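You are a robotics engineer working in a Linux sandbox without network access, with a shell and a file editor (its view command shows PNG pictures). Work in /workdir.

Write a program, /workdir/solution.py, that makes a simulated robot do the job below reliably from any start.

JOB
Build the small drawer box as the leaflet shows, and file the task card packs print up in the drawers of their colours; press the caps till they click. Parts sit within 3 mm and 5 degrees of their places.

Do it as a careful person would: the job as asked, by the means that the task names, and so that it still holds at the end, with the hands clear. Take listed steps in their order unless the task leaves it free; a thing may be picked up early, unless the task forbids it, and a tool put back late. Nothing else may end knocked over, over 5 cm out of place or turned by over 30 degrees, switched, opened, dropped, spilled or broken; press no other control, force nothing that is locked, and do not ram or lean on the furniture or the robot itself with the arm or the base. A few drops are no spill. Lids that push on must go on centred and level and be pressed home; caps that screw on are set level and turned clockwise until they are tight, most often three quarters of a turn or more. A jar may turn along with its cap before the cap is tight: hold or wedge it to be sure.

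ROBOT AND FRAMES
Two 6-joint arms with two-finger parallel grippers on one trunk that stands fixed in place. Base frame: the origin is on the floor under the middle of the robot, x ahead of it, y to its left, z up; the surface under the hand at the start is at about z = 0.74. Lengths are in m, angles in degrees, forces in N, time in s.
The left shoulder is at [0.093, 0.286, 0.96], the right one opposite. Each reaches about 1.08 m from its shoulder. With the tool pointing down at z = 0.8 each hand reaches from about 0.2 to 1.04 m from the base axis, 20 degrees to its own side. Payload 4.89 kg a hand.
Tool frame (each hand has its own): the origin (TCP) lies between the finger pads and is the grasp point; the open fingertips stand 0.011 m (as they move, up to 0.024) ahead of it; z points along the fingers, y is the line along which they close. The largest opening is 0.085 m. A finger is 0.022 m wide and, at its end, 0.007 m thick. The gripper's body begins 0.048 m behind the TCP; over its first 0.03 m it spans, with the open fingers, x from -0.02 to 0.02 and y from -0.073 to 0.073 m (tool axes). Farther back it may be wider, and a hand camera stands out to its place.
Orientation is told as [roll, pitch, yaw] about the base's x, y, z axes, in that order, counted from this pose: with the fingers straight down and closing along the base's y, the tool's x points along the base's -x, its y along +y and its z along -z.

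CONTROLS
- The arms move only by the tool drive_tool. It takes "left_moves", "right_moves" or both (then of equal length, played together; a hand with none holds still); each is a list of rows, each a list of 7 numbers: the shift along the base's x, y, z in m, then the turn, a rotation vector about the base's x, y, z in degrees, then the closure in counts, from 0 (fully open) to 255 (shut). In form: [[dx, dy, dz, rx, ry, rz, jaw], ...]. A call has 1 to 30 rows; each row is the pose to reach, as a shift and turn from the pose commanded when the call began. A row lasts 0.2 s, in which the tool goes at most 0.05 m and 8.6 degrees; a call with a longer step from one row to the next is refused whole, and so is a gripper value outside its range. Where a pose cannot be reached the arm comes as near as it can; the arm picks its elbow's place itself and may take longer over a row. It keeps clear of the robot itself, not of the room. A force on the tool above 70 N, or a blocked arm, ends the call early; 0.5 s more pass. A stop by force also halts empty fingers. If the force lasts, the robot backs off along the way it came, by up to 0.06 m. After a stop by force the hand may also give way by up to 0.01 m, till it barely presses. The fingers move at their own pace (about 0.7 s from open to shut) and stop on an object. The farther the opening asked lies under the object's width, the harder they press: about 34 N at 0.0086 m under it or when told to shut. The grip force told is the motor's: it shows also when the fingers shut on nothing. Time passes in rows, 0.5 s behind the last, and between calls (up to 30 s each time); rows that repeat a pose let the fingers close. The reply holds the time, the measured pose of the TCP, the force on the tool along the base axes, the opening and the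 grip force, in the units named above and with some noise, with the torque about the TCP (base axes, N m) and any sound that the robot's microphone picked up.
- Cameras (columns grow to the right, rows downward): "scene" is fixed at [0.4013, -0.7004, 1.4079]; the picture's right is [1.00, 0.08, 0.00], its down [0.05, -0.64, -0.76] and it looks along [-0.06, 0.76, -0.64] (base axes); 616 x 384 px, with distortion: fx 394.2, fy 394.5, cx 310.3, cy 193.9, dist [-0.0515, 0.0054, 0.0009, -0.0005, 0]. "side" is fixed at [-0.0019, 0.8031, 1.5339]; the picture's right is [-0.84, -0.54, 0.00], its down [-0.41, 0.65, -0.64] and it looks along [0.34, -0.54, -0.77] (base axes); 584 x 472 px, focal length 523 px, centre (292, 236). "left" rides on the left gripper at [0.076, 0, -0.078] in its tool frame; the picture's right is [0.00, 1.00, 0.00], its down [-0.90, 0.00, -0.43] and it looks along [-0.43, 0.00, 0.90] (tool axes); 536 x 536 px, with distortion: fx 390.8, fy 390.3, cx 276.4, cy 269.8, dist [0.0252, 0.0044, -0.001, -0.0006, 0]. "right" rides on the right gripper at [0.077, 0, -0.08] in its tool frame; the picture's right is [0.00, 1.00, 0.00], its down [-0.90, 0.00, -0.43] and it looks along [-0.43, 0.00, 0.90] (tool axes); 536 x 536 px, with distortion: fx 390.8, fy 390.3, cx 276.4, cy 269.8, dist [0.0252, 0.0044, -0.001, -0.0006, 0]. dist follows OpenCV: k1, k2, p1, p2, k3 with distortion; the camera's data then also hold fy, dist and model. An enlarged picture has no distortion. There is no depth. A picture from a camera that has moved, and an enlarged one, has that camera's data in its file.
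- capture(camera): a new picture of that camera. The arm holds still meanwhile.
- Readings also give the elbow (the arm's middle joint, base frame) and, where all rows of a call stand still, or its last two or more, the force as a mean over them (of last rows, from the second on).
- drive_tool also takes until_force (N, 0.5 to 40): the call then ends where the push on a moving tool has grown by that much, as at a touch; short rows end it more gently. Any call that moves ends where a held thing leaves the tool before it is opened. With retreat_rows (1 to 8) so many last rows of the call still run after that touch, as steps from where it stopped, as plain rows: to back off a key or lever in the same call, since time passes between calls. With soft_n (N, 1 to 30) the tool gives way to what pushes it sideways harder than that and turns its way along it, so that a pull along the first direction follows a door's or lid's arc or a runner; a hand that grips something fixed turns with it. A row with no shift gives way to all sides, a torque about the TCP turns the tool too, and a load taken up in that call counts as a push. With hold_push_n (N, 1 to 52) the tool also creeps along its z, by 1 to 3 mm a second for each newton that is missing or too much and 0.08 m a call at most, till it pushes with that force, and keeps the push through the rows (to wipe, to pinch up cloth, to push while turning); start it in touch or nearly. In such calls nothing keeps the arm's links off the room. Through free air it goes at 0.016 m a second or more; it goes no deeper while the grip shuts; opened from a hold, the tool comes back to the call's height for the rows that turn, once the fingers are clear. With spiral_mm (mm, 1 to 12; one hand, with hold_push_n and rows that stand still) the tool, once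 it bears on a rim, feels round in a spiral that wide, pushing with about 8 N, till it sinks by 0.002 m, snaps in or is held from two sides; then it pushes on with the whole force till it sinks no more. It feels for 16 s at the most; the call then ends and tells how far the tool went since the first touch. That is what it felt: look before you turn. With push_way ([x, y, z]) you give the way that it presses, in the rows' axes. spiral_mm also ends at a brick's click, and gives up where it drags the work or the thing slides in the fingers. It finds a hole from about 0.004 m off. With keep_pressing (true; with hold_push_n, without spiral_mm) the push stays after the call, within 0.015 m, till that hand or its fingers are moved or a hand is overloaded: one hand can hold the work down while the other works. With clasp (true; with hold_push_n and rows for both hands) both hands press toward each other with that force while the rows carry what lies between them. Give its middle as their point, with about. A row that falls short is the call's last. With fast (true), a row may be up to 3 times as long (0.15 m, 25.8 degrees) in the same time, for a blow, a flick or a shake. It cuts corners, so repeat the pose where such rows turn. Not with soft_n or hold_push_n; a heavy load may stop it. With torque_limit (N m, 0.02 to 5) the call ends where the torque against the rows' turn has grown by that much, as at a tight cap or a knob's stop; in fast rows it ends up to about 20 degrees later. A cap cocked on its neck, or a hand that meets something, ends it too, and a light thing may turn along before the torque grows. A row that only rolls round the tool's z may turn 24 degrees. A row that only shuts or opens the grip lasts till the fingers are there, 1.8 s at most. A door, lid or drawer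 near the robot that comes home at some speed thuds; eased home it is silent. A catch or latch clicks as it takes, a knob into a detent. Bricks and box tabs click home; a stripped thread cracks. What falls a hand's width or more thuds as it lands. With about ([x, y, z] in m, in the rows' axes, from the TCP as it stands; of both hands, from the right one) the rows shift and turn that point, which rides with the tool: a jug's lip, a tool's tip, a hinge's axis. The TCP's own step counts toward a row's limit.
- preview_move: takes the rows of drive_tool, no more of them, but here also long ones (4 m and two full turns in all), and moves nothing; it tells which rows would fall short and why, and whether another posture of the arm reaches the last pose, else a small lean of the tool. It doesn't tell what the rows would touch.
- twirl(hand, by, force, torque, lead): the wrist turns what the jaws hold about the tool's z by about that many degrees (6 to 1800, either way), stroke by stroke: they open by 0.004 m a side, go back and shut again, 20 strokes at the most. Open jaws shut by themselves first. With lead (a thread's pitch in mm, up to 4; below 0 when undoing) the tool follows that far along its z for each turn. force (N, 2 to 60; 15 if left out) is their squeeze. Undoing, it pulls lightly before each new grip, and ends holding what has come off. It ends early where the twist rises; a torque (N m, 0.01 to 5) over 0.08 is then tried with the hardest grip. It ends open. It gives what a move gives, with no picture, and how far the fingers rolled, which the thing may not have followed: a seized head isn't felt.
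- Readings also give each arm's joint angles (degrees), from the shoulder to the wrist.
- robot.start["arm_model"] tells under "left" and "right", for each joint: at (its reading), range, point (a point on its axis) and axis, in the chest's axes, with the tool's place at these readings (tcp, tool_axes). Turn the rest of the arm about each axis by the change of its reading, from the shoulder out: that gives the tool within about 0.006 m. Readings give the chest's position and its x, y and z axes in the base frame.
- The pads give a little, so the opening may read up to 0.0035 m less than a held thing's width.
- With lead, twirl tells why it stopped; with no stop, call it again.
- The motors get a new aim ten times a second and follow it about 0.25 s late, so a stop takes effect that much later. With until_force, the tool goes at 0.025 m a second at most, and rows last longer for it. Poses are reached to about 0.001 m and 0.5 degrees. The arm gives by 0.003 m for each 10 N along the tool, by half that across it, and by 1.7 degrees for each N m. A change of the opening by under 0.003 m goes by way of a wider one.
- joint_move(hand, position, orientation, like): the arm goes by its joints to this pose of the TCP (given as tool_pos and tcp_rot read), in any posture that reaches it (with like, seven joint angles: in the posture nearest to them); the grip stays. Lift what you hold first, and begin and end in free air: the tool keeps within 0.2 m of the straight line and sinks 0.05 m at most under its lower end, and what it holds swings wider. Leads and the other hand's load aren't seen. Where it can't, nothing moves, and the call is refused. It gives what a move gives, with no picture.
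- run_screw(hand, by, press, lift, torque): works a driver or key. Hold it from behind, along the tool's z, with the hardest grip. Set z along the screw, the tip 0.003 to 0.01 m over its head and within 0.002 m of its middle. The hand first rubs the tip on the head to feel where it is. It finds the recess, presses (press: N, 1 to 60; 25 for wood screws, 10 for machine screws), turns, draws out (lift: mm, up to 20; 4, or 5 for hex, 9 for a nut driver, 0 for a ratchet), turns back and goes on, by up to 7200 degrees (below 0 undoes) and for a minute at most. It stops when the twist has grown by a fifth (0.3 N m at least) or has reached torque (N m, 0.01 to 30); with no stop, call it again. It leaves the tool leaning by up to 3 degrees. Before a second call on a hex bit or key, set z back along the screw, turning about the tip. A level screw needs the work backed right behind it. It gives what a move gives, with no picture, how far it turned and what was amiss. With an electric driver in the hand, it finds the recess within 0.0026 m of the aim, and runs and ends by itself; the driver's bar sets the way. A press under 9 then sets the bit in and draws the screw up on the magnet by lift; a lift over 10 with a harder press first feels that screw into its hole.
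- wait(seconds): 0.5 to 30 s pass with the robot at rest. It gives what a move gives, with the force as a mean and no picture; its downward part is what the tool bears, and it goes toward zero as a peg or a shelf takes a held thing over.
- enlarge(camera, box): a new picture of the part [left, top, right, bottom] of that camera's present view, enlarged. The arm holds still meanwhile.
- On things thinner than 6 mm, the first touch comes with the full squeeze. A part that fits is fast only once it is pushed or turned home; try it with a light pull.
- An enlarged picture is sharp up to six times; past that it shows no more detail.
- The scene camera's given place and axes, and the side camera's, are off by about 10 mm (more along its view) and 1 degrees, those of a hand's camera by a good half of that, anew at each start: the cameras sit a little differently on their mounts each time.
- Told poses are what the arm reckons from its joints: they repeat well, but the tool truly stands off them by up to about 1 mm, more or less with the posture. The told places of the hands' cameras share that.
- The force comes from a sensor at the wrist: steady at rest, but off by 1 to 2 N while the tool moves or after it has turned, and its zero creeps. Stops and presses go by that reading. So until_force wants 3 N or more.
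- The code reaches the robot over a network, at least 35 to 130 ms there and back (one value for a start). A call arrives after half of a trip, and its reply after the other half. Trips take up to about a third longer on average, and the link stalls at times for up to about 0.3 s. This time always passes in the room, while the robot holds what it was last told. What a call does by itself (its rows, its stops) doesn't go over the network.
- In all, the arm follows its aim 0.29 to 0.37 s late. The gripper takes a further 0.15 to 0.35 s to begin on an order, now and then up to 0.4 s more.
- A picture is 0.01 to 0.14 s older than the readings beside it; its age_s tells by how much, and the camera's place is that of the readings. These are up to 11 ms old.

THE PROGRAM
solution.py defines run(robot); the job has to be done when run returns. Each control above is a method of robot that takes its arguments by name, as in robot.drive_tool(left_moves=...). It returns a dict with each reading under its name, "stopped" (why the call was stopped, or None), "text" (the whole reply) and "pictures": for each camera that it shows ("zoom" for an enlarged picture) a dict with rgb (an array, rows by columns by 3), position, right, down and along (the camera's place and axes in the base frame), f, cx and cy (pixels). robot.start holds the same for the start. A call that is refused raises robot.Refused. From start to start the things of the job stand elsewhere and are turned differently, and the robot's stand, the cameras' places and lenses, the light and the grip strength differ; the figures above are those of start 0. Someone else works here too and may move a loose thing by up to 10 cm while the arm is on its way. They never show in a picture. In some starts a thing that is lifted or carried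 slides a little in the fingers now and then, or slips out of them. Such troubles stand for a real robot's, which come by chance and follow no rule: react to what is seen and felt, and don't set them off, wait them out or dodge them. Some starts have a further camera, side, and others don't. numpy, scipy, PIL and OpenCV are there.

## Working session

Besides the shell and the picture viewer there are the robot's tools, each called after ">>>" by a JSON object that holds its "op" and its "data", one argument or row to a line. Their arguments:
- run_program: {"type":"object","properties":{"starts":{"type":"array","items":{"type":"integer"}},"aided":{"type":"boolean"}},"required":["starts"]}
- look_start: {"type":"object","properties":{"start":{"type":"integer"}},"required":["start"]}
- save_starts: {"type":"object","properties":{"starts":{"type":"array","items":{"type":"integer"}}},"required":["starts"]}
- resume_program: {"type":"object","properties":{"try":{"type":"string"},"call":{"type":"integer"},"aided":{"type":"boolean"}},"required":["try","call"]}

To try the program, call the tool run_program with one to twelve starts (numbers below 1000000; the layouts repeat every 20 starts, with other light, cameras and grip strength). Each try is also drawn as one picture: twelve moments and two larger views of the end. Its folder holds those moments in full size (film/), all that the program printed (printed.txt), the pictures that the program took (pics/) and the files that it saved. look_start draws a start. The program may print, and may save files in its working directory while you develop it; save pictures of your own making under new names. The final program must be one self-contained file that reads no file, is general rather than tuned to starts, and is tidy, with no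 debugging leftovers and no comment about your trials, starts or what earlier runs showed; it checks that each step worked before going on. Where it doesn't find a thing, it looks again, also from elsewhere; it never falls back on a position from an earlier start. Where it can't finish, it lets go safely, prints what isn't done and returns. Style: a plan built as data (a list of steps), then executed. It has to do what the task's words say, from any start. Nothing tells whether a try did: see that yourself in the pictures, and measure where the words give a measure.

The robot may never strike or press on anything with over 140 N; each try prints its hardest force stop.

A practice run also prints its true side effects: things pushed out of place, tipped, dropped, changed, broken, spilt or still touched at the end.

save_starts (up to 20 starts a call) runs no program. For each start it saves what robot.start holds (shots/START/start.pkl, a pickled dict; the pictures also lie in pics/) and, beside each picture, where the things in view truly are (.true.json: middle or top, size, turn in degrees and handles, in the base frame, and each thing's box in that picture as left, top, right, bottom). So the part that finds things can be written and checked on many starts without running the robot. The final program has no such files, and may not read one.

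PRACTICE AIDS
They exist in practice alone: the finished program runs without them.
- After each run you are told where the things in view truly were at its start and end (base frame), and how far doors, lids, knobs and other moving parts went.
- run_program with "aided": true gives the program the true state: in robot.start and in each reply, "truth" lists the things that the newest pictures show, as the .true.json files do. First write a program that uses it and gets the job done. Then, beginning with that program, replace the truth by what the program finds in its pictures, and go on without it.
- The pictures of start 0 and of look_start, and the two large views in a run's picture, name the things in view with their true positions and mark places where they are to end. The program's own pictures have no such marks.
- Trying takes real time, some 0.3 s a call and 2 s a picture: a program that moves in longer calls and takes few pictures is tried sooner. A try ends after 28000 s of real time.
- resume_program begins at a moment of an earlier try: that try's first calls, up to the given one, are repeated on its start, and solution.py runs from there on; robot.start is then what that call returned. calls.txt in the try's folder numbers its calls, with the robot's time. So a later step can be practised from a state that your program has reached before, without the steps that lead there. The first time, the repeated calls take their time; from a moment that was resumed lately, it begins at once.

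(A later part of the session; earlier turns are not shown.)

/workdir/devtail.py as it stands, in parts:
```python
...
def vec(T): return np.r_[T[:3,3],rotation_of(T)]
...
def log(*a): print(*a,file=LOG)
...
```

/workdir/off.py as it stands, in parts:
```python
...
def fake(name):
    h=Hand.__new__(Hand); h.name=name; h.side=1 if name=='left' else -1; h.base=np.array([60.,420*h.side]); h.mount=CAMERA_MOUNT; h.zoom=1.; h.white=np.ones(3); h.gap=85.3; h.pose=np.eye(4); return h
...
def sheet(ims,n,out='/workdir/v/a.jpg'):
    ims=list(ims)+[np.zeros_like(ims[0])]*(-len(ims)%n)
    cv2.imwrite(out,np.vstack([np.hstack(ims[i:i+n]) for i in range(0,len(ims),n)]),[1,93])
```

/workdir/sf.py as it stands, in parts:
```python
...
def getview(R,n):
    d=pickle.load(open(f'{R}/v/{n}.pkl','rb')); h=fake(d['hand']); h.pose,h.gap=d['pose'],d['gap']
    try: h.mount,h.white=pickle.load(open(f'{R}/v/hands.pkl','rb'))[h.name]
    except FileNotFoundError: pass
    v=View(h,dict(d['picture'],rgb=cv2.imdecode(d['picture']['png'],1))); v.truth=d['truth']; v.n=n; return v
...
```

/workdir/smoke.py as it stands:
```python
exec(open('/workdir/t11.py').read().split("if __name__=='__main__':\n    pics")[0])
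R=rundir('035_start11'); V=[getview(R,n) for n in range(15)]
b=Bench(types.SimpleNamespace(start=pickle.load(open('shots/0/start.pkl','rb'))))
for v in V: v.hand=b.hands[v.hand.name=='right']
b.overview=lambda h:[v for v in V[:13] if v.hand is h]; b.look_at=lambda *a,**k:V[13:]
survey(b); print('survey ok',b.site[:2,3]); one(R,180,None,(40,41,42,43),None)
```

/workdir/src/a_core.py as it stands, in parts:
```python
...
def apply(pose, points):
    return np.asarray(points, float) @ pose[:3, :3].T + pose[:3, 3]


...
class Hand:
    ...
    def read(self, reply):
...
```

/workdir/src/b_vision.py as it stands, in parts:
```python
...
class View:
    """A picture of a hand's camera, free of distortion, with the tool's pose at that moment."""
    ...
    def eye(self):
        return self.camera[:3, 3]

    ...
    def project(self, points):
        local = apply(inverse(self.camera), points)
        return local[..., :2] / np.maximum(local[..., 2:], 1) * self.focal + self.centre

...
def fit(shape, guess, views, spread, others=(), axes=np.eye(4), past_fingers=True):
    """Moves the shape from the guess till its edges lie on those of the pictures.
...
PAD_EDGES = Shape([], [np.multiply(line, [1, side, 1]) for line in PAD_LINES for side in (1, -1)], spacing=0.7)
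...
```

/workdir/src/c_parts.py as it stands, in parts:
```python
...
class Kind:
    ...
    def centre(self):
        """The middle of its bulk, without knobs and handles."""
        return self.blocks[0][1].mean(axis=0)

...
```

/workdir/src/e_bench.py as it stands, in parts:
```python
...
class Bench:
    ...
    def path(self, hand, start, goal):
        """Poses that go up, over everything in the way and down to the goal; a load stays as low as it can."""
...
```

>>> {"op": "run_program", "data": {
  "starts": [0,1,2,3,8,12,13,14,15,16,17,19],
  "aided": true
}}

```text
start 0: the program ran to its end; ended at 1154 s after 662 calls; force stops 0; side effects: none; picture: runs/037_start0/film.png
truly, at the start (base frame, m): drawer box frame middle [0.466, 0.11, 0.818], turned -79.0 degrees; side panel middle [0.485, -0.024, 0.81], turned -90.0 degrees; side panel middle [0.485, -0.104, 0.81], turned -90.0 degrees; back panel middle [0.485, -0.062, 0.81], turned -90.0 degrees; green card drawer middle [0.459, 0.341, 0.76], turned -52.0 degrees; green task card pack middle [0.36, -0.317, 0.752], turned -93.0 degrees; green task card pack middle [0.317, -0.106, 0.755], turned -67.0 degrees; yellow card drawer middle [0.26, 0.545, 0.76], turned 12.0 degrees; yellow task card pack middle [0.275, -0.031, 0.755], turned -92.0 degrees; yellow task card pack middle [0.37, -0.259, 0.755], turned -88.0 degrees; pink card drawer middle [0.416, 0.48, 0.76], turned -90.0 degrees; pink task card pack middle [0.248, -0.242, 0.755], turned -159.0 degrees; pink task card pack middle [0.295, 0.045, 0.752], turned 127.0 degrees; blue card drawer middle [0.289, 0.359, 0.76], turned 86.0 degrees; blue task card pack middle [0.243, 0.19, 0.749], turned 143.0 degrees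; blue task card pack middle [0.37, -0.183, 0.755], turned -88.0 degrees
truly, at the end (base frame, m): drawer box frame middle [0.425, 0.152, 0.818], turned -90.0 degrees; side panel middle [0.695, -0.06, 0.748], turned -93.0 degrees; side panel middle [0.425, 0.206, 0.816], turned -90.0 degrees; back panel middle [0.472, 0.152, 0.816], turned 0.0 degrees; green card drawer middle [0.358, 0.151, 0.766], turned -90.0 degrees; green task card pack middle [0.368, 0.125, 0.765], turned -90.0 degrees; green task card pack middle [0.368, 0.177, 0.765], turned -90.0 degrees; yellow card drawer middle [0.26, 0.545, 0.76], turned 12.0 degrees; yellow task card pack middle [0.275, -0.031, 0.755], turned -92.0 degrees; yellow task card pack middle [0.37, -0.259, 0.755], turned -88.0 degrees; pink card drawer middle [0.416, 0.48, 0.76], turned -90.0 degrees; pink task card pack middle [0.248, -0.242, 0.755], turned -159.0 degrees; pink task card pack middle [0.295, 0.045, 0.752], turned 127.0 degrees; blue card drawer middle [0.289, 0.359, 0.76], turned 85.0 degrees; blue task card pack middle [0.582, 0.522, 0.749], turned -46.0 degrees; blue task card pack middle [0.37, -0.183, 0.755], turned -88.0 degrees
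While trying to stand the frame with its front to the robot: dropped by the harness.
While trying to slide in side panel 1: dropped by the harness.
While trying to find what has moved: the side panel is not to be seen.
While trying to slide in side panel 1: the side panel does not lie where it was put.
While trying to slide in side panel 1: the side panel does not lie where it was put.
While trying to slide in side panel 1: the side panel does not lie where it was put.
While trying to slide in side panel 2: dropped by the harness.
While trying to start the green drawer on its runners: dropped by the harness.
While trying to file green pack 1: dropped by the harness.
While trying to file green pack 2: dropped by the harness.
Not done: slide in side panel 1.

start 1: the program ran to its end; ended at 669 s after 422 calls; force stops 0; side effects: none; picture: runs/037_start1/film.png
truly, at the start (base frame, m): drawer box frame middle [0.417, -0.002, 0.818], turned -32.0 degrees; side panel middle [0.485, -0.174, 0.81], turned -90.0 degrees; side panel middle [0.485, -0.254, 0.81], turned -90.0 degrees; back panel middle [0.485, -0.212, 0.81], turned -90.0 degrees; green card drawer middle [0.416, 0.18, 0.76], turned -90.0 degrees; green task card pack middle [0.275, -0.333, 0.755], turned -92.0 degrees; green task card pack middle [0.28, -0.551, 0.749], turned 73.0 degrees; yellow card drawer middle [0.265, 0.37, 0.76], turned 123.0 degrees; yellow task card pack middle [0.261, 0.033, 0.749], turned -21.0 degrees; yellow task card pack middle [0.228, -0.23, 0.755], turned -87.0 degrees; pink card drawer middle [0.419, 0.399, 0.76], turned -96.0 degrees; pink task card pack middle [0.388, -0.31, 0.755], turned 81.0 degrees; pink task card pack middle [0.355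, -0.129, 0.753], turned 100.0 degrees; blue card drawer middle [0.291, 0.18, 0.76], turned -90.0 degrees; blue task card pack middle [0.378, -0.485, 0.752], turned 136.0 degrees; blue task card pack middle [0.242, -0.076, 0.749], turned -142.0 degrees
truly, at the end (base frame, m): drawer box frame middle [0.477, -0.002, 0.818], turned -90.0 degrees; side panel middle [0.485, -0.174, 0.81], turned -90.0 degrees; side panel middle [0.485, -0.254, 0.81], turned -90.0 degrees; back panel middle [0.485, -0.212, 0.81], turned -90.0 degrees; green card drawer middle [0.417, 0.18, 0.76], turned -90.0 degrees; green task card pack middle [0.275, -0.333, 0.755], turned -92.0 degrees; green task card pack middle [0.28, -0.551, 0.749], turned 73.0 degrees; yellow card drawer middle [0.265, 0.37, 0.76], turned 123.0 degrees; yellow task card pack middle [0.261, 0.033, 0.749], turned -21.0 degrees; yellow task card pack middle [0.228, -0.23, 0.755], turned -87.0 degrees; pink card drawer middle [0.419, 0.399, 0.76], turned -96.0 degrees; pink task card pack middle [0.388, -0.31, 0.755], turned 81.0 degrees; pink task card pack middle [0.355, -0.129, 0.753], turned 100.0 degrees; blue card drawer middle [0.292, 0.18, 0.76], turned -90.0 degrees; blue task card pack middle [0.378, -0.485, 0.752], turned 136.0 degrees; blue task card pack middle [0.242, -0.076, 0.749], turned -142.0 degrees
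While trying to stand the frame with its front to the robot: dropped by the harness.
While trying to stand the frame with its front to the robot: the frame does not lie where it was put.
While trying to set the top plate on the pins: dropped by the harness.
While trying to press on cap 1: dropped by the harness.
While trying to press on cap 2: dropped by the harness.
While trying to press on cap 3: dropped by the harness.
While trying to press on cap 4: dropped by the harness.
While trying to press on cap 4: the cap is out of reach.
While trying to press on cap 4: the cap is out of reach.
While trying to press on cap 4: the cap is out of reach.
Not done: press on cap 4.

start 2: the program ran to its end; ended at 1065 s after 615 calls; force stops 0; side effects: none; picture: runs/037_start2/film.png
truly, at the start (base frame, m): drawer box frame middle [0.472, 0.088, 0.818], turned -77.0 degrees; side panel middle [0.485, -0.074, 0.81], turned -90.0 degrees; side panel middle [0.485, -0.154, 0.81], turned -90.0 degrees; back panel middle [0.485, -0.112, 0.81], turned -90.0 degrees; green card drawer middle [0.416, 0.28, 0.76], turned -90.0 degrees; green task card pack middle [0.266, 0.073, 0.749], turned 122.0 degrees; green task card pack middle [0.524, -0.25, 0.755], turned 38.0 degrees; yellow card drawer middle [0.455, 0.476, 0.76], turned 94.0 degrees; yellow task card pack middle [0.302, -0.012, 0.749], turned 77.0 degrees; yellow task card pack middle [0.232, -0.434, 0.749], turned 150.0 degrees; pink card drawer middle [0.663, 0.432, 0.754], turned 174.0 degrees; pink task card pack middle [0.211, -0.274, 0.753], turned 11.0 degrees; pink task card pack middle [0.271, -0.075, 0.755], turned -87.0 degrees; blue card drawer middle [0.271, 0.237, 0.76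], turned -19.0 degrees; blue task card pack middle [0.266, -0.193, 0.755], turned 83.0 degrees; blue task card pack middle [0.423, -0.239, 0.755], turned -79.0 degrees
truly, at the end (base frame, m): drawer box frame middle [0.488, 0.098, 0.818], turned -90.0 degrees; side panel middle [0.488, 0.044, 0.816], turned 90.0 degrees; side panel middle [0.687, -0.292, 0.746], turned -167.0 degrees; back panel middle [0.536, 0.098, 0.816], turned 0.0 degrees; green card drawer middle [0.421, 0.098, 0.766], turned -90.0 degrees; green task card pack middle [0.43, 0.124, 0.765], turned -91.0 degrees; green task card pack middle [0.431, 0.074, 0.765], turned -90.0 degrees; yellow card drawer middle [0.455, 0.476, 0.76], turned 94.0 degrees; yellow task card pack middle [0.302, -0.012, 0.749], turned 77.0 degrees; yellow task card pack middle [0.232, -0.434, 0.749], turned 150.0 degrees; pink card drawer middle [0.663, 0.432, 0.754], turned 174.0 degrees; pink task card pack middle [0.211, -0.274, 0.753], turned 11.0 degrees; pink task card pack middle [0.271, -0.075, 0.755], turned -87.0 degrees; blue card drawer middle [0.271, 0.237, 0.76], turned -19.0 degrees; blue task card pack middle [0.266, -0.193, 0.755], turned 83.0 degrees; blue task card pack middle [0.423, -0.239, 0.755], turned -79.0 degrees
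While trying to slide in side panel 1: dropped by the harness.
While trying to find what has moved: the side panel is not to be seen.
While trying to slide in side panel 1: the side panel does not lie where it was put.
While trying to slide in side panel 2: dropped by the harness.
While trying to slide in side panel 2: the side panel does not lie where it was put.
While trying to slide in side panel 2: the side panel does not lie where it was put.
While trying to slide in side panel 2: the side panel does not lie where it was put.
While trying to start the green drawer on its runners: the green pack is not where it was seen.
While trying to start the green drawer on its runners: dropped by the harness.
While trying to file green pack 1: dropped by the harness.
While trying to file green pack 2: dropped by the harness.
Not done: slide in side panel 2.

start 3: the program did not end by itself; ended at 60 s after 46 calls; force stops 0; side effects: none; picture: runs/037_start3/film.png
truly, at the start (base frame, m): drawer box frame middle [0.508, 0.185, 0.818], turned -108.0 degrees; side panel middle [0.585, 0.026, 0.81], turned -90.0 degrees; side panel middle [0.585, -0.054, 0.81], turned -90.0 degrees; back panel middle [0.585, -0.012, 0.81], turned -90.0 degrees; green card drawer middle [0.684, 0.568, 0.757], turned 84.0 degrees; green task card pack middle [0.35, -0.135, 0.755], turned 102.0 degrees; green task card pack middle [0.375, 0.133, 0.749], turned 91.0 degrees; yellow card drawer middle [0.373, 0.578, 0.76], turned 143.0 degrees; yellow task card pack middle [0.32, 0.041, 0.754], turned 69.0 degrees; yellow task card pack middle [0.422, -0.298, 0.749], turned 106.0 degrees; pink card drawer middle [0.533, 0.577, 0.76], turned 52.0 degrees; pink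 task card pack middle [0.32, -0.21, 0.754], turned -1.0 degrees; pink task card pack middle [0.481, -0.083, 0.755], turned -11.0 degrees; blue card drawer middle [0.441, 0.359, 0.76], turned 21.0 degrees; blue task card pack middle [0.367, 0.207, 0.749], turned 59.0 degrees; blue task card pack middle [0.469, -0.209, 0.755], turned 61.0 degrees
truly, at the end (base frame, m): drawer box frame middle [0.508, 0.185, 0.818], turned -108.0 degrees; side panel middle [0.585, 0.026, 0.81], turned -90.0 degrees; side panel middle [0.585, -0.054, 0.81], turned -90.0 degrees; back panel middle [0.585, -0.012, 0.81], turned -90.0 degrees; green card drawer middle [0.684, 0.568, 0.757], turned 84.0 degrees; green task card pack middle [0.35, -0.135, 0.755], turned 102.0 degrees; green task card pack middle [0.375, 0.133, 0.749], turned 91.0 degrees; yellow card drawer middle [0.373, 0.578, 0.76], turned 143.0 degrees; yellow task card pack middle [0.32, 0.041, 0.754], turned 69.0 degrees; yellow task card pack middle [0.422, -0.298, 0.749], turned 106.0 degrees; pink card drawer middle [0.533, 0.577, 0.76], turned 52.0 degrees; pink task card pack middle [0.32, -0.21, 0.754], turned -1.0 degrees; pink task card pack middle [0.481, -0.083, 0.755], turned -11.0 degrees; blue card drawer middle [0.441, 0.359, 0.76], turned 21.0 degrees; blue task card pack middle [0.367, 0.207, 0.749], turned 59.0 degrees; blue task card pack middle [0.469, -0.209, 0.755], turned 61.0 degrees

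start 8: the program ran to its end; ended at 620 s after 370 calls; force stops 0; side effects: none; picture: runs/037_start8/film.png
truly, at the start (base frame, m): drawer box frame middle [0.631, 0.156, 0.818], turned 84.0 degrees; side panel middle [0.635, 0.026, 0.81], turned -90.0 degrees; side panel middle [0.635, -0.054, 0.81], turned -90.0 degrees; back panel middle [0.635, -0.012, 0.81], turned -90.0 degrees; green card drawer middle [0.566, 0.38, 0.76], turned -90.0 degrees; green task card pack middle [0.379, -0.063, 0.755], turned -84.0 degrees; green task card pack middle [0.463, 0.145, 0.749], turned 32.0 degrees; yellow card drawer middle [0.433, 0.579, 0.76], turned -113.0 degrees; yellow task card pack middle [0.483, -0.215, 0.755], turned 92.0 degrees; yellow task card pack middle [0.531, -0.054, 0.755], turned 100.0 degrees; pink card drawer middle [0.566, 0.53, 0.76], turned -90.0 degrees; pink task card pack middle [0.423, -0.341, 0.749], turned 87.0 degrees; pink task card pack middle [0.675, -0.106, 0.755], turned -107.0 degrees; blue card drawer middle [0.393, 0.426, 0.76], turned -101.0 degrees; blue task card pack middle [0.547, -0.319, 0.749], turned -81.0 degrees; blue task card pack middle [0.52, -0.133, 0.755], turned -88.0 degrees
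truly, at the end (base frame, m): drawer box frame middle [0.597, 0.146, 0.818], turned -79.0 degrees; side panel middle [0.634, 0.028, 0.811], turned -90.0 degrees; side panel middle [0.818, -0.148, 0.804], turned 121.0 degrees; back panel middle [0.722, 0.035, 0.781], turned 175.0 degrees; green card drawer middle [0.566, 0.38, 0.76], turned -90.0 degrees; green task card pack middle [0.379, -0.063, 0.755], turned -84.0 degrees; green task card pack middle [0.483, 0.019, 0.755], turned 78.0 degrees; yellow card drawer middle [0.433, 0.579, 0.76], turned -113.0 degrees; yellow task card pack middle [0.483, -0.215, 0.755], turned 92.0 degrees; yellow task card pack middle [0.531, -0.054, 0.755], turned 100.0 degrees; pink card drawer middle [0.566, 0.53, 0.76], turned -90.0 degrees; pink task card pack middle [0.423, -0.341, 0.749], turned 87.0 degrees; pink task card pack middle [0.675, -0.106, 0.755], turned -107.0 degrees; blue card drawer middle [0.393, 0.426, 0.76], turned -101.0 degrees; blue task card pack middle [0.547, -0.319, 0.749], turned -81.0 degrees; blue task card pack middle [0.52, -0.133, 0.755], turned -88.0 degrees
While trying to stand the frame with its front to the robot: dropped by the harness.
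While trying to slide in the back panel: something slipped out of the left hand.
While trying to slide in the back panel: the back panel is out of reach.
While trying to slide in the back panel: the back panel is out of reach.
While trying to slide in the back panel: the back panel is out of reach.
While trying to slide in side panel 1: dropped by the harness.
While trying to slide in side panel 1: the frame is not where it was.
While trying to stand the frame with its front to the robot: the back panel is out of reach.
While trying to stand the frame with its front to the robot: the back panel is out of reach.
While trying to stand the frame with its front to the robot: the back panel is out of reach.
While trying to stand the frame with its front to the robot: the back panel is out of reach.
Not done: stand the frame with its front to the robot; slide in the back panel; slide in side panel 1; slide in side panel 2; start the green drawer on its runners; file green pack 1; file green pack 2.

start 12: the program did not end by itself; ended at 77 s after 58 calls; force stops 0; side effects: none; picture: runs/037_start12/film.png
truly, at the start (base frame, m): drawer box frame middle [0.471, 0.067, 0.818], turned -176.0 degrees; side panel middle [0.485, -0.124, 0.81], turned -90.0 degrees; side panel middle [0.485, -0.204, 0.81], turned -90.0 degrees; back panel middle [0.485, -0.162, 0.81], turned -90.0 degrees; green card drawer middle [0.273, 0.082, 0.754], turned -12.0 degrees; green task card pack middle [0.247, -0.473, 0.749], turned 69.0 degrees; green task card pack middle [0.324, -0.192, 0.755], turned -28.0 degrees; yellow card drawer middle [0.265, 0.431, 0.76], turned -72.0 degrees; yellow task card pack middle [0.337, -0.278, 0.755], turned -94.0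 degrees; yellow task card pack middle [0.364, -0.464, 0.749], turned -78.0 degrees; pink card drawer middle [0.449, 0.392, 0.76], turned -94.0 degrees; pink task card pack middle [0.299, -0.378, 0.755], turned 102.0 degrees; pink task card pack middle [0.339, -0.067, 0.752], turned 98.0 degrees; blue card drawer middle [0.291, 0.23, 0.76], turned -90.0 degrees; blue task card pack middle [0.239, -0.288, 0.755], turned -94.0 degrees; blue task card pack middle [0.25, -0.037, 0.749], turned 0.0 degrees
truly, at the end (base frame, m): drawer box frame middle [0.471, 0.067, 0.818], turned -176.0 degrees; side panel middle [0.485, -0.124, 0.81], turned -90.0 degrees; side panel middle [0.485, -0.204, 0.81], turned -90.0 degrees; back panel middle [0.485, -0.162, 0.81], turned -90.0 degrees; green card drawer middle [0.273, 0.082, 0.754], turned -12.0 degrees; green task card pack middle [0.247, -0.473, 0.749], turned 69.0 degrees; green task card pack middle [0.324, -0.192, 0.755], turned -28.0 degrees; yellow card drawer middle [0.265, 0.431, 0.76], turned -72.0 degrees; yellow task card pack middle [0.337, -0.278, 0.755], turned -94.0 degrees; yellow task card pack middle [0.364, -0.464, 0.749], turned -78.0 degrees; pink card drawer middle [0.449, 0.392, 0.76], turned -94.0 degrees; pink task card pack middle [0.299, -0.378, 0.755], turned 102.0 degrees; pink task card pack middle [0.339, -0.067, 0.752], turned 98.0 degrees; blue card drawer middle [0.291, 0.23, 0.76], turned -90.0 degrees; blue task card pack middle [0.239, -0.288, 0.755], turned -94.0 degrees; blue task card pack middle [0.25, -0.037, 0.749], turned 0.0 degrees

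start 13: the program ran to its end; ended at 770 s after 461 calls; force stops 0; side effects: none; picture: runs/037_start13/film.png
truly, at the start (base frame, m): drawer box frame middle [0.528, 0.155, 0.818], turned -96.0 degrees; side panel middle [0.535, -0.024, 0.81], turned -90.0 degrees; side panel middle [0.535, -0.104, 0.81], turned -90.0 degrees; back panel middle [0.535, -0.062, 0.81], turned -90.0 degrees; green card drawer middle [0.483, 0.328, 0.76], turned -89.0 degrees; green task card pack middle [0.423, 0.027, 0.752], turned 93.0 degrees; green task card pack middle [0.281, -0.314, 0.753], turned 98.0 degrees; yellow card drawer middle [0.307, 0.552, 0.76], turned -34.0 degrees; yellow task card pack middle [0.332, 0.022, 0.753], turned -75.0 degrees; yellow task card pack middle [0.303, -0.097, 0.755], turned 132.0 degrees; pink card drawer middle [0.625, 0.415, 0.758], turned -87.0 degrees; pink task card pack middle [0.309, -0.228, 0.755], turned 90.0 degrees; pink task card pack middle [0.396, 0.126, 0.749], turned 27.0 degrees; blue card drawer middle [0.341, 0.347, 0.76], turned -17.0 degrees; blue task card pack middle [0.485, -0.381, 0.749], turned -106.0 degrees; blue task card pack middle [0.42, -0.183, 0.755], turned -88.0 degrees
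truly, at the end (base frame, m): drawer box frame middle [0.487, 0.144, 0.818], turned -90.0 degrees; side panel middle [0.535, -0.024, 0.81], turned -90.0 degrees; side panel middle [0.535, -0.104, 0.81], turned -90.0 degrees; back panel middle [0.535, -0.062, 0.81], turned -90.0 degrees; green card drawer middle [0.483, 0.328, 0.76], turned -89.0 degrees; green task card pack middle [0.423, 0.027, 0.752], turned 93.0 degrees; green task card pack middle [0.281, -0.314, 0.753], turned 98.0 degrees; yellow card drawer middle [0.307, 0.552, 0.76], turned -34.0 degrees; yellow task card pack middle [0.332, 0.022, 0.753], turned -75.0 degrees; yellow task card pack middle [0.303, -0.097, 0.755], turned 132.0 degrees; pink card drawer middle [0.625, 0.415, 0.758], turned -87.0 degrees; pink task card pack middle [0.309, -0.228, 0.755], turned 90.0 degrees; pink task card pack middle [0.475, 0.493, 0.755], turned 117.0 degrees; blue card drawer middle [0.341, 0.347, 0.76], turned -17.0 degrees; blue task card pack middle [0.485, -0.381, 0.749], turned -106.0 degrees; blue task card pack middle [0.42, -0.183, 0.755], turned -88.0 degrees
While trying to stand the frame with its front to the robot: dropped by the harness.
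While trying to set the top plate on the pins: dropped by the harness.
While trying to press on cap 1: dropped by the harness.
While trying to press on cap 2: the cap is not where it was seen.
While trying to press on cap 2: dropped by the harness.
While trying to press on cap 3: dropped by the harness.
While trying to press on cap 3: the cap is out of reach.
While trying to press on cap 3: the cap is out of reach.
While trying to press on cap 4: the cap is out of reach.
While trying to press on cap 4: the cap is out of reach.
While trying to press on cap 4: the cap is out of reach.
While trying to press on cap 4: the cap is out of reach.
Not done: press on cap 4.

start 14: the program did not end by itself; ended at 58 s after 46 calls; force stops 0; side effects: none; picture: runs/037_start14/film.png
truly, at the start (base frame, m): drawer box frame middle [0.508, -0.006, 0.818], turned -77.0 degrees; side panel middle [0.532, -0.155, 0.81], turned -88.0 degrees; side panel middle [0.535, -0.235, 0.81], turned -88.0 degrees; back panel middle [0.533, -0.193, 0.81], turned -88.0 degrees; green card drawer middle [0.469, 0.191, 0.76], turned 101.0 degrees; green task card pack middle [0.439, -0.515, 0.749], turned 2.0 degrees; green task card pack middle [0.368, -0.008, 0.749], turned 147.0 degrees; yellow card drawer middle [0.291, 0.328, 0.76], turned 89.0 degrees; yellow task card pack middle [0.439, -0.267, 0.755], turned 138.0 degrees; yellow task card pack middle [0.312, -0.281, 0.755], turned 64.0 degrees; pink card drawer middle [0.466, 0.33, 0.76], turned -90.0 degrees; pink task card pack middle [0.351, -0.501, 0.749], turned 107.0 degrees; pink task card pack middle [0.319, -0.102, 0.752], turned -103.0 degrees; blue card drawer middle [0.341, 0.18, 0.76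], turned -90.0 degrees; blue task card pack middle [0.287, -0.398, 0.755], turned -173.0 degrees; blue task card pack middle [0.39, -0.379, 0.755], turned -37.0 degrees
truly, at the end (base frame, m): drawer box frame middle [0.508, -0.006, 0.818], turned -77.0 degrees; side panel middle [0.532, -0.155, 0.81], turned -88.0 degrees; side panel middle [0.535, -0.235, 0.81], turned -88.0 degrees; back panel middle [0.533, -0.193, 0.81], turned -88.0 degrees; green card drawer middle [0.469, 0.191, 0.76], turned 101.0 degrees; green task card pack middle [0.439, -0.515, 0.749], turned 2.0 degrees; green task card pack middle [0.368, -0.008, 0.749], turned 147.0 degrees; yellow card drawer middle [0.291, 0.328, 0.76], turned 89.0 degrees; yellow task card pack middle [0.439, -0.267, 0.755], turned 138.0 degrees; yellow task card pack middle [0.312, -0.281, 0.755], turned 64.0 degrees; pink card drawer middle [0.466, 0.33, 0.76], turned -90.0 degrees; pink task card pack middle [0.351, -0.501, 0.749], turned 107.0 degrees; pink task card pack middle [0.319, -0.102, 0.752], turned -103.0 degrees; blue card drawer middle [0.341, 0.18, 0.76], turned -90.0 degrees; blue task card pack middle [0.287, -0.398, 0.755], turned -173.0 degrees; blue task card pack middle [0.39, -0.379, 0.755], turned -37.0 degrees

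start 15: the program did not end by itself; ended at 58 s after 46 calls; force stops 0; side effects: none; picture: runs/037_start15/film.png
truly, at the start (base frame, m): drawer box frame middle [0.463, 0.024, 0.818], turned -177.0 degrees; side panel middle [0.535, -0.124, 0.81], turned -90.0 degrees; side panel middle [0.535, -0.204, 0.81], turned -90.0 degrees; back panel middle [0.535, -0.162, 0.81], turned -90.0 degrees; green card drawer middle [0.487, 0.181, 0.76], turned 12.0 degrees; green task card pack middle [0.341, -0.269, 0.755], turned 101.0 degrees; green task card pack middle [0.42, -0.207, 0.755], turned -88.0 degrees; yellow card drawer middle [0.306, 0.353, 0.76], turned -93.0 degrees; yellow task card pack middle [0.277, -0.177, 0.755], turned -90.0 degrees; yellow task card pack middle [0.339, -0.473, 0.749], turned -56.0 degrees; pink card drawer middle [0.466, 0.38, 0.76], turned -90.0 degrees; pink task card pack middle [0.306, -0.072, 0.753], turned 116.0 degrees; pink task card pack middle [0.539, -0.408, 0.753], turned 93.0 degrees; blue card drawer middle [0.342, 0.23, 0.76], turned -90.0 degrees; blue task card pack middle [0.298, 0.018, 0.749], turned -149.0 degrees; blue task card pack middle [0.507, -0.269, 0.755], turned 169.0 degrees
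truly, at the end (base frame, m): drawer box frame middle [0.463, 0.024, 0.818], turned -177.0 degrees; side panel middle [0.535, -0.124, 0.81], turned -90.0 degrees; side panel middle [0.535, -0.204, 0.81], turned -90.0 degrees; back panel middle [0.535, -0.162, 0.81], turned -90.0 degrees; green card drawer middle [0.487, 0.181, 0.76], turned 12.0 degrees; green task card pack middle [0.341, -0.269, 0.755], turned 101.0 degrees; green task card pack middle [0.42, -0.207, 0.755], turned -88.0 degrees; yellow card drawer middle [0.306, 0.353, 0.76], turned -93.0 degrees; yellow task card pack middle [0.277, -0.177, 0.755], turned -90.0 degrees; yellow task card pack middle [0.339, -0.473, 0.749], turned -56.0 degrees; pink card drawer middle [0.466, 0.38, 0.76], turned -90.0 degrees; pink task card pack middle [0.306, -0.072, 0.753], turned 116.0 degrees; pink task card pack middle [0.539, -0.408, 0.753], turned 93.0 degrees; blue card drawer middle [0.342, 0.23, 0.76], turned -90.0 degrees; blue task card pack middle [0.298, 0.018, 0.749], turned -149.0 degrees; blue task card pack middle [0.507, -0.269, 0.755], turned 169.0 degrees

start 16: the program ran to its end; ended at 1500 s after 840 calls; force stops 0; side effects: none; picture: runs/037_start16/film.png
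truly, at the start (base frame, m): drawer box frame middle [0.512, 0.069, 0.818], turned 81.0 degrees; side panel middle [0.535, -0.074, 0.81], turned -90.0 degrees; side panel middle [0.535, -0.154, 0.81], turned -90.0 degrees; back panel middle [0.535, -0.112, 0.81], turned -90.0 degrees; green card drawer middle [0.457, 0.267, 0.76], turned 20.0 degrees; green task card pack middle [0.258, -0.234, 0.752], turned -5.0 degrees; green task card pack middle [0.327, -0.036, 0.754], turned 9.0 degrees; yellow card drawer middle [0.341, 0.43, 0.76], turned -90.0 degrees; yellow task card pack middle [0.304, -0.139, 0.755], turned -87.0 degrees; yellow task card pack middle [0.42, -0.309, 0.755], turned -88.0 degrees; pink card drawer middle [0.652, 0.47, 0.757], turned -155.0 degrees; pink task card pack middle [0.264, -0.36, 0.753], turned 155.0 degrees; pink task card pack middle [0.399, -0.229, 0.755], turned 82.0 degrees; blue card drawer middle [0.297, 0.289, 0.76], turned -68.0 degrees; blue task card pack middle [0.409, -0.427, 0.749], turned -161.0 degrees; blue task card pack middle [0.3, 0.058, 0.749], turned -56.0 degrees
truly, at the end (base frame, m): drawer box frame middle [0.533, 0.099, 0.818], turned -90.0 degrees; side panel middle [0.533, 0.0, 0.799], turned -90.0 degrees; side panel middle [0.647, -0.181, 0.783], turned -121.0 degrees; back panel middle [0.58, 0.099, 0.816], turned 0.0 degrees; green card drawer middle [0.464, 0.306, 0.76], turned 179.0 degrees; green task card pack middle [0.282, -0.218, 0.755], turned -12.0 degrees; green task card pack middle [0.438, 0.303, 0.759], turned 179.0 degrees; yellow card drawer middle [0.342, 0.43, 0.76], turned -90.0 degrees; yellow task card pack middle [0.304, -0.139, 0.755], turned -87.0 degrees; yellow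 task card pack middle [0.42, -0.309, 0.755], turned -88.0 degrees; pink card drawer middle [0.652, 0.47, 0.757], turned -155.0 degrees; pink task card pack middle [0.264, -0.36, 0.753], turned 155.0 degrees; pink task card pack middle [0.399, -0.229, 0.755], turned 82.0 degrees; blue card drawer middle [0.297, 0.289, 0.76], turned -68.0 degrees; blue task card pack middle [0.409, -0.427, 0.749], turned -161.0 degrees; blue task card pack middle [0.3, 0.058, 0.749], turned -56.0 degrees
While trying to slide in side panel 1: dropped by the harness.
While trying to slide in side panel 1: the side panel is out of reach.
While trying to slide in side panel 1: the side panel is out of reach.
While trying to slide in side panel 1: the side panel is out of reach.
While trying to slide in side panel 2: dropped by the harness.
While trying to find what has moved: the side panel is not to be seen.
While trying to find what has moved: the side panel is not to be seen.
While trying to start the green drawer on its runners: dropped by the harness.
While trying to file green pack 1: dropped by the harness.
While trying to start the green drawer on its runners: the green drawer is not where it was seen.
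While trying to start the green drawer on its runners: the green drawer is not where it was seen.
While trying to start the green drawer on its runners: the green drawer is not where it was seen.
While trying to file green pack 2: dropped by the harness.
While trying to file green pack 2: the green drawer is not where it was.
While trying to file green pack 2: the green drawer is not where it was.
While trying to file green pack 2: the green drawer is not where it was.
Not done: slide in side panel 1; start the green drawer on its runners; file green pack 2.

start 17: the program ran to its end; ended at 247 s after 185 calls; force stops 0; side effects: none; picture: runs/037_start17/film.png
truly, at the start (base frame, m): drawer box frame middle [0.514, 0.05, 0.818], turned -87.0 degrees; side panel middle [0.535, -0.074, 0.81], turned -90.0 degrees; side panel middle [0.535, -0.154, 0.81], turned -90.0 degrees; back panel middle [0.535, -0.112, 0.81], turned -90.0 degrees; green card drawer middle [0.482, 0.277, 0.76], turned -89.0 degrees; green task card pack middle [0.286, -0.25, 0.755], turned 173.0 degrees; green task card pack middle [0.42, -0.157, 0.755], turned -88.0 degrees; yellow card drawer middle [0.319, 0.371, 0.76], turned 9.0 degrees; yellow task card pack middle [0.3, 0.013, 0.749], turned -61.0 degrees; yellow task card pack middle [0.42, -0.309, 0.755], turned -88.0 degrees; pink card drawer middle [0.479, 0.427, 0.76], turned -89.0 degrees; pink task card pack middle [0.409, -0.419, 0.749], turned 29.0 degrees; pink task card pack middle [0.278, -0.159, 0.755], turned 114.0 degrees; blue card drawer middle [0.346, 0.204, 0.76], turned 113.0 degrees; blue task card pack middle [0.318, -0.354, 0.754], turned 28.0 degrees; blue task card pack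 middle [0.377, -0.245, 0.755], turned -106.0 degrees
truly, at the end (base frame, m): drawer box frame middle [0.514, 0.05, 0.818], turned -87.0 degrees; side panel middle [0.535, -0.074, 0.81], turned -90.0 degrees; side panel middle [0.535, -0.154, 0.81], turned -90.0 degrees; back panel middle [0.535, -0.112, 0.81], turned -90.0 degrees; green card drawer middle [0.482, 0.277, 0.76], turned -89.0 degrees; green task card pack middle [0.286, -0.25, 0.755], turned 173.0 degrees; green task card pack middle [0.42, -0.157, 0.755], turned -88.0 degrees; yellow card drawer middle [0.319, 0.371, 0.76], turned 9.0 degrees; yellow task card pack middle [0.3, 0.013, 0.749], turned -61.0 degrees; yellow task card pack middle [0.42, -0.309, 0.755], turned -88.0 degrees; pink card drawer middle [0.479, 0.427, 0.76], turned -89.0 degrees; pink task card pack middle [0.409, -0.419, 0.749], turned 29.0 degrees; pink task card pack middle [0.278, -0.159, 0.755], turned 114.0 degrees; blue card drawer middle [0.346, 0.204, 0.76], turned 113.0 degrees; blue task card pack middle [0.318, -0.354, 0.754], turned 28.0 degrees; blue task card pack middle [0.377, -0.245, 0.755], turned -106.0 degrees
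While trying to find the parts: the right camera does not show its fingers.
While trying to find the parts: the right camera does not show its fingers.
While trying to find the parts: the right camera does not show its fingers.
While trying to find the parts: the right camera does not show its fingers.
Not done: find the parts; find what has moved; stand the frame with its front to the robot; set the top plate on the pins; press on cap 1; press on cap 2; press on cap 3; press on cap 4.

start 19: the program did not end by itself; ended at 124 s after 109 calls; force stops 0; side effects: none; picture: runs/037_start19/film.png
truly, at the start (base frame, m): drawer box frame middle [0.549, -0.034, 0.818], turned -97.0 degrees; side panel middle [0.535, -0.174, 0.81], turned -90.0 degrees; side panel middle [0.535, -0.254, 0.81], turned -90.0 degrees; back panel middle [0.535, -0.212, 0.81], turned -90.0 degrees; green card drawer middle [0.455, 0.16, 0.76], turned -171.0 degrees; green task card pack middle [0.589, -0.324, 0.755], turned -5.0 degrees; green task card pack middle [0.266, -0.179, 0.753], turned -180.0 degrees; yellow card drawer middle [0.334, 0.363, 0.76], turned -80.0 degrees; yellow task card pack middle [0.382, -0.078, 0.749], turned -44.0 degrees; yellow task card pack middle [0.426, -0.472, 0.752], turned 73.0 degrees; pink card drawer middle [0.466, 0.33, 0.76], turned -90.0 degrees; pink task card pack middle [0.303, -0.416, 0.755], turned 56.0 degrees; pink task card pack middle [0.301, 0.033, 0.749], turned -40.0 degrees; blue card drawer middle [0.311, 0.174, 0.76], turned 166.0 degrees; blue task card pack middle [0.509, -0.318, 0.755], turned -127.0 degrees; blue task card pack middle [0.298, -0.284, 0.755], turned 127.0 degrees
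truly, at the end (base frame, m): drawer box frame middle [0.549, -0.034, 0.818], turned -97.0 degrees; side panel middle [0.535, -0.174, 0.81], turned -90.0 degrees; side panel middle [0.535, -0.254, 0.81], turned -90.0 degrees; back panel middle [0.535, -0.212, 0.81], turned -90.0 degrees; green card drawer middle [0.455, 0.16, 0.76], turned -171.0 degrees; green task card pack middle [0.589, -0.324, 0.755], turned -5.0 degrees; green task card pack middle [0.266, -0.179, 0.753], turned -180.0 degrees; yellow card drawer middle [0.334, 0.363, 0.76], turned -80.0 degrees; yellow task card pack middle [0.382, -0.078, 0.749], turned -44.0 degrees; yellow task card pack middle [0.426, -0.472, 0.752], turned 73.0 degrees; pink card drawer middle [0.466, 0.33, 0.76], turned -90.0 degrees; pink task card pack middle [0.303, -0.416, 0.755], turned 56.0 degrees; pink task card pack middle [0.301, 0.033, 0.749], turned -40.0 degrees; blue card drawer middle [0.311, 0.174, 0.76], turned 166.0 degrees; blue task card pack middle [0.509, -0.318, 0.755], turned -127.0 degrees; blue task card pack middle [0.298, -0.284, 0.755], turned 127.0 degrees
While trying to find the parts: the left camera does not show its fingers.
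While trying to find the parts: the left camera does not show its fingers.
While trying to find the parts: the left camera does not show its fingers.
```

```bash
cd /workdir; cat /sys/fs/cgroup/memory.events /sys/fs/cgroup/memory.max /sys/fs/cgroup/memory.peak 2>&1 | tr '\n' ' '; dmesg 2>&1| tail -3; /usr/bin/time -v python3 smoke.py 2>&1 | grep -E "Maximum res|survey"; for s in 3 12 19; do tail -2 runs/037_start$s/log.txt | cut -c1-150; done; df -h /workdir | tail -1
```

```text
cat: /sys/fs/cgroup/memory.events: No such file or directory cat: /sys/fs/cgroup/memory.max: No such file or directory cat: /sys/fs/cgroup/memory.peak: No such file or directory bash: line 223: dmesg: command not found
  fit4 spot id top plate s=0.18 n=166 d=[ -2.5   2.5   6.8 178.4  -0.4  -1.1] at [ 694.  -153.5  749.8] tilt 178
  fit6 spot id top plate s=0.20 n=179 d=[ -1.    0.2   6.3 178.5  11.7  -0. ] at [545.5 261.7 749.3] tilt 179
    #54 _dr r [ 627.3 -156.9 1039.9] F[-0.3 -0.2 -0.2] g85.2    
    #57 _dr r [ 458.4 -157.  1042.7] F[0.3 0.2 0.4] g85.2    
  fit4 spot id top plate s=0.41 n=226 d=[ -1.3   4.2   7.8 179.5   4.2   0.2] at [ 553.6 -508.   750.8] tilt 180
  fit6 spot id top plate s=0.33 n=254 d=[ -1.1  -1.4   7.5 178.6   2.5   2.2] at [ 632.3 -449.3  750.5] tilt 178
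/dev/vda        252G  4.9G   77G   7% /
```

```bash
cd /workdir; cat > t12.py <<'EOF'
# pad fit over all stored surveys
exec(open('/workdir/sf.py').read().split("if __name__")[0])
import os
def still_of(V):
    h=fake(V[0].hand.name); s=View(h,{"f":V[0].focal[0],"fy":V[0].focal[1],"cx":V[0].centre[0]+.5,"cy":V[0].centre[1]+.5,"rgb":np.mean([v.rgb for v in V],axis=0)}); s.tool=np.eye(4); s.n=0; return s
def own(R):
    V=[]
    for n in range(14):
        if not os.path.exists(f'{R}/v/{n}.pkl'): break
        v=getview(R,n)
        if v.focal[0]>450 or (v.hand.name=='left' and any(w.hand.name=='right' for w in V)): break
        V.append(v)
    return [W[:7] for W in ([v for v in V if v.hand.name==nm] for nm in ('left','right')) if W]
if __name__=='__main__':
  seen={}; ims=[]
  for R in sorted(glob.glob('runs/0[23]*_start*')):
    if os.path.exists(R+'/v/12.pkl') and os.path.exists(R+'/log.txt') and 'STEP find the parts' in open(R+'/log.txt').read() and R>'runs/026': seen[R.split('start')[1]]=R
  for k,R in seen.items():
    out=[]
    for V in own(R):
        s=still_of(V); f=fit(PAD_EDGES,np.eye(4),[s],(5,5,5,.3,.3,.6),past_fingers=False); out.append(f'{f.support:.2f} {np.round(vec(f.pose),1)}')
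        if f.support<.62:
            im=cv2.resize((255*(s.rgb/255)**.6).astype('u1')[:,:,::-1],None,fx=3,fy=3,interpolation=cv2.INTER_CUBIC)
            for p in s.project(apply(f.pose,PAD_EDGES.points)): cv2.circle(im,tuple(int(x*3+1) for x in p),1,(0,0,255),-1)
            ims.append(im[960:])
    print(k,*out)
  if ims: sheet(ims[:2],1)
EOF
python3 t12.py
```

```text
1 1.00 [0.2 0.5 4.5 0.4 0.2 0. ] 1.00 [ 2.5 -3.   2.   0.2 -0.1  0.3]
13 1.00 [-3.6 -8.   5.8  0.2  0.  -0.1] 1.00 [ 6.1 -0.8 -4.8 -0.   0.2  0.4]
2 1.00 [ 0.7  0.6  1.3  0.1 -0.   0.1] 1.00 [-4.1 -5.3  6.1 -0.6  0.1  0.7]
4 1.00 [ 0.4 -0.8  2.4  0.3 -0.2 -0. ] 1.00 [-0.6 -6.7  7.8  0.5  0.1 -0.4]
5 1.00 [-0.8 -0.   5.2 -0.1  0.1  0.3] 1.00 [ 3.9  4.5  8.1  0.1  0.  -0.3]
7 1.00 [ 5.1 -3.8 -6.2  0.3 -0.   0.4] 1.00 [-0.7 -0.7  2.5  0.2  0.2  0.1]
3 1.00 [-5.7  2.9 -3.   0.5 -0.3 -0.3] 1.00 [ 4.6  2.3  7.6  0.2  0.2 -0.2]
8 1.00 [-1.7 -1.1 -2.2 -0.5  0.  -0. ] 1.00 [ 0.1 -1.3 -7.4 -0.2  0.2  0.3]
10 1.00 [-0.9  2.8  1.4 -0.5  0.   0.1] 1.00 [-0.9  1.4 -2.1 -0.5 -0.2 -0.2]
11 1.00 [-3.   1.7  5.4 -0.2  0.2  0.5] 1.00 [ 2.4  2.6 -1.6 -0.1  0.1 -0.3]
6 1.00 [ 8.5 -1.6 -8.8  0.3  0.  -0.5] 1.00 [-0.3  3.6  0.5 -0.  -0.3  0.5]
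9 1.00 [ 0.1  2.5 -0.6  0.7 -0.   0.1] 1.00 [ 1.5  2.1  0.2  0.   0.1 -0. ]
0 1.00 [-3.9 -4.7 13.1 -0.2 -0.   0.4] 1.00 [ 6.6 -6.3 -3.6 -0.4 -0.3  0.1]
12 1.00 [-5.9  0.3  0.   0.   0.2 -0.3] 1.00 [-4.8  4.3  8.9 -0.  -0.1  0.5]
14 1.00 [-2.1  2.5 -2.1 -0.2 -0.3 -0.3] 1.00 [ 3.2 -3.9 -8.5 -0.1  0.1  0.4]
15 1.00 [-5.7  0.3  7.7 -0.2  0.3 -0.5] 1.00 [ 1.   5.1 -0.6 -0.1  0.4 -0.2]
16 1.00 [-2.3  5.6 14.5 -0.3  0.3 -0.4] 1.00 [ 9.5  2.2 -4.9 -0.2 -0.1  0.2]
17 1.00 [ 3.2 -3.3  6.4  0.2  0.2 -0.3] 0.50 [ 4.3 -0.9  8.1 -0.3  0.2 -0.6]
19 0.51 [ 3.3  2.7  1.  -0.1  0.  -0. ]
```

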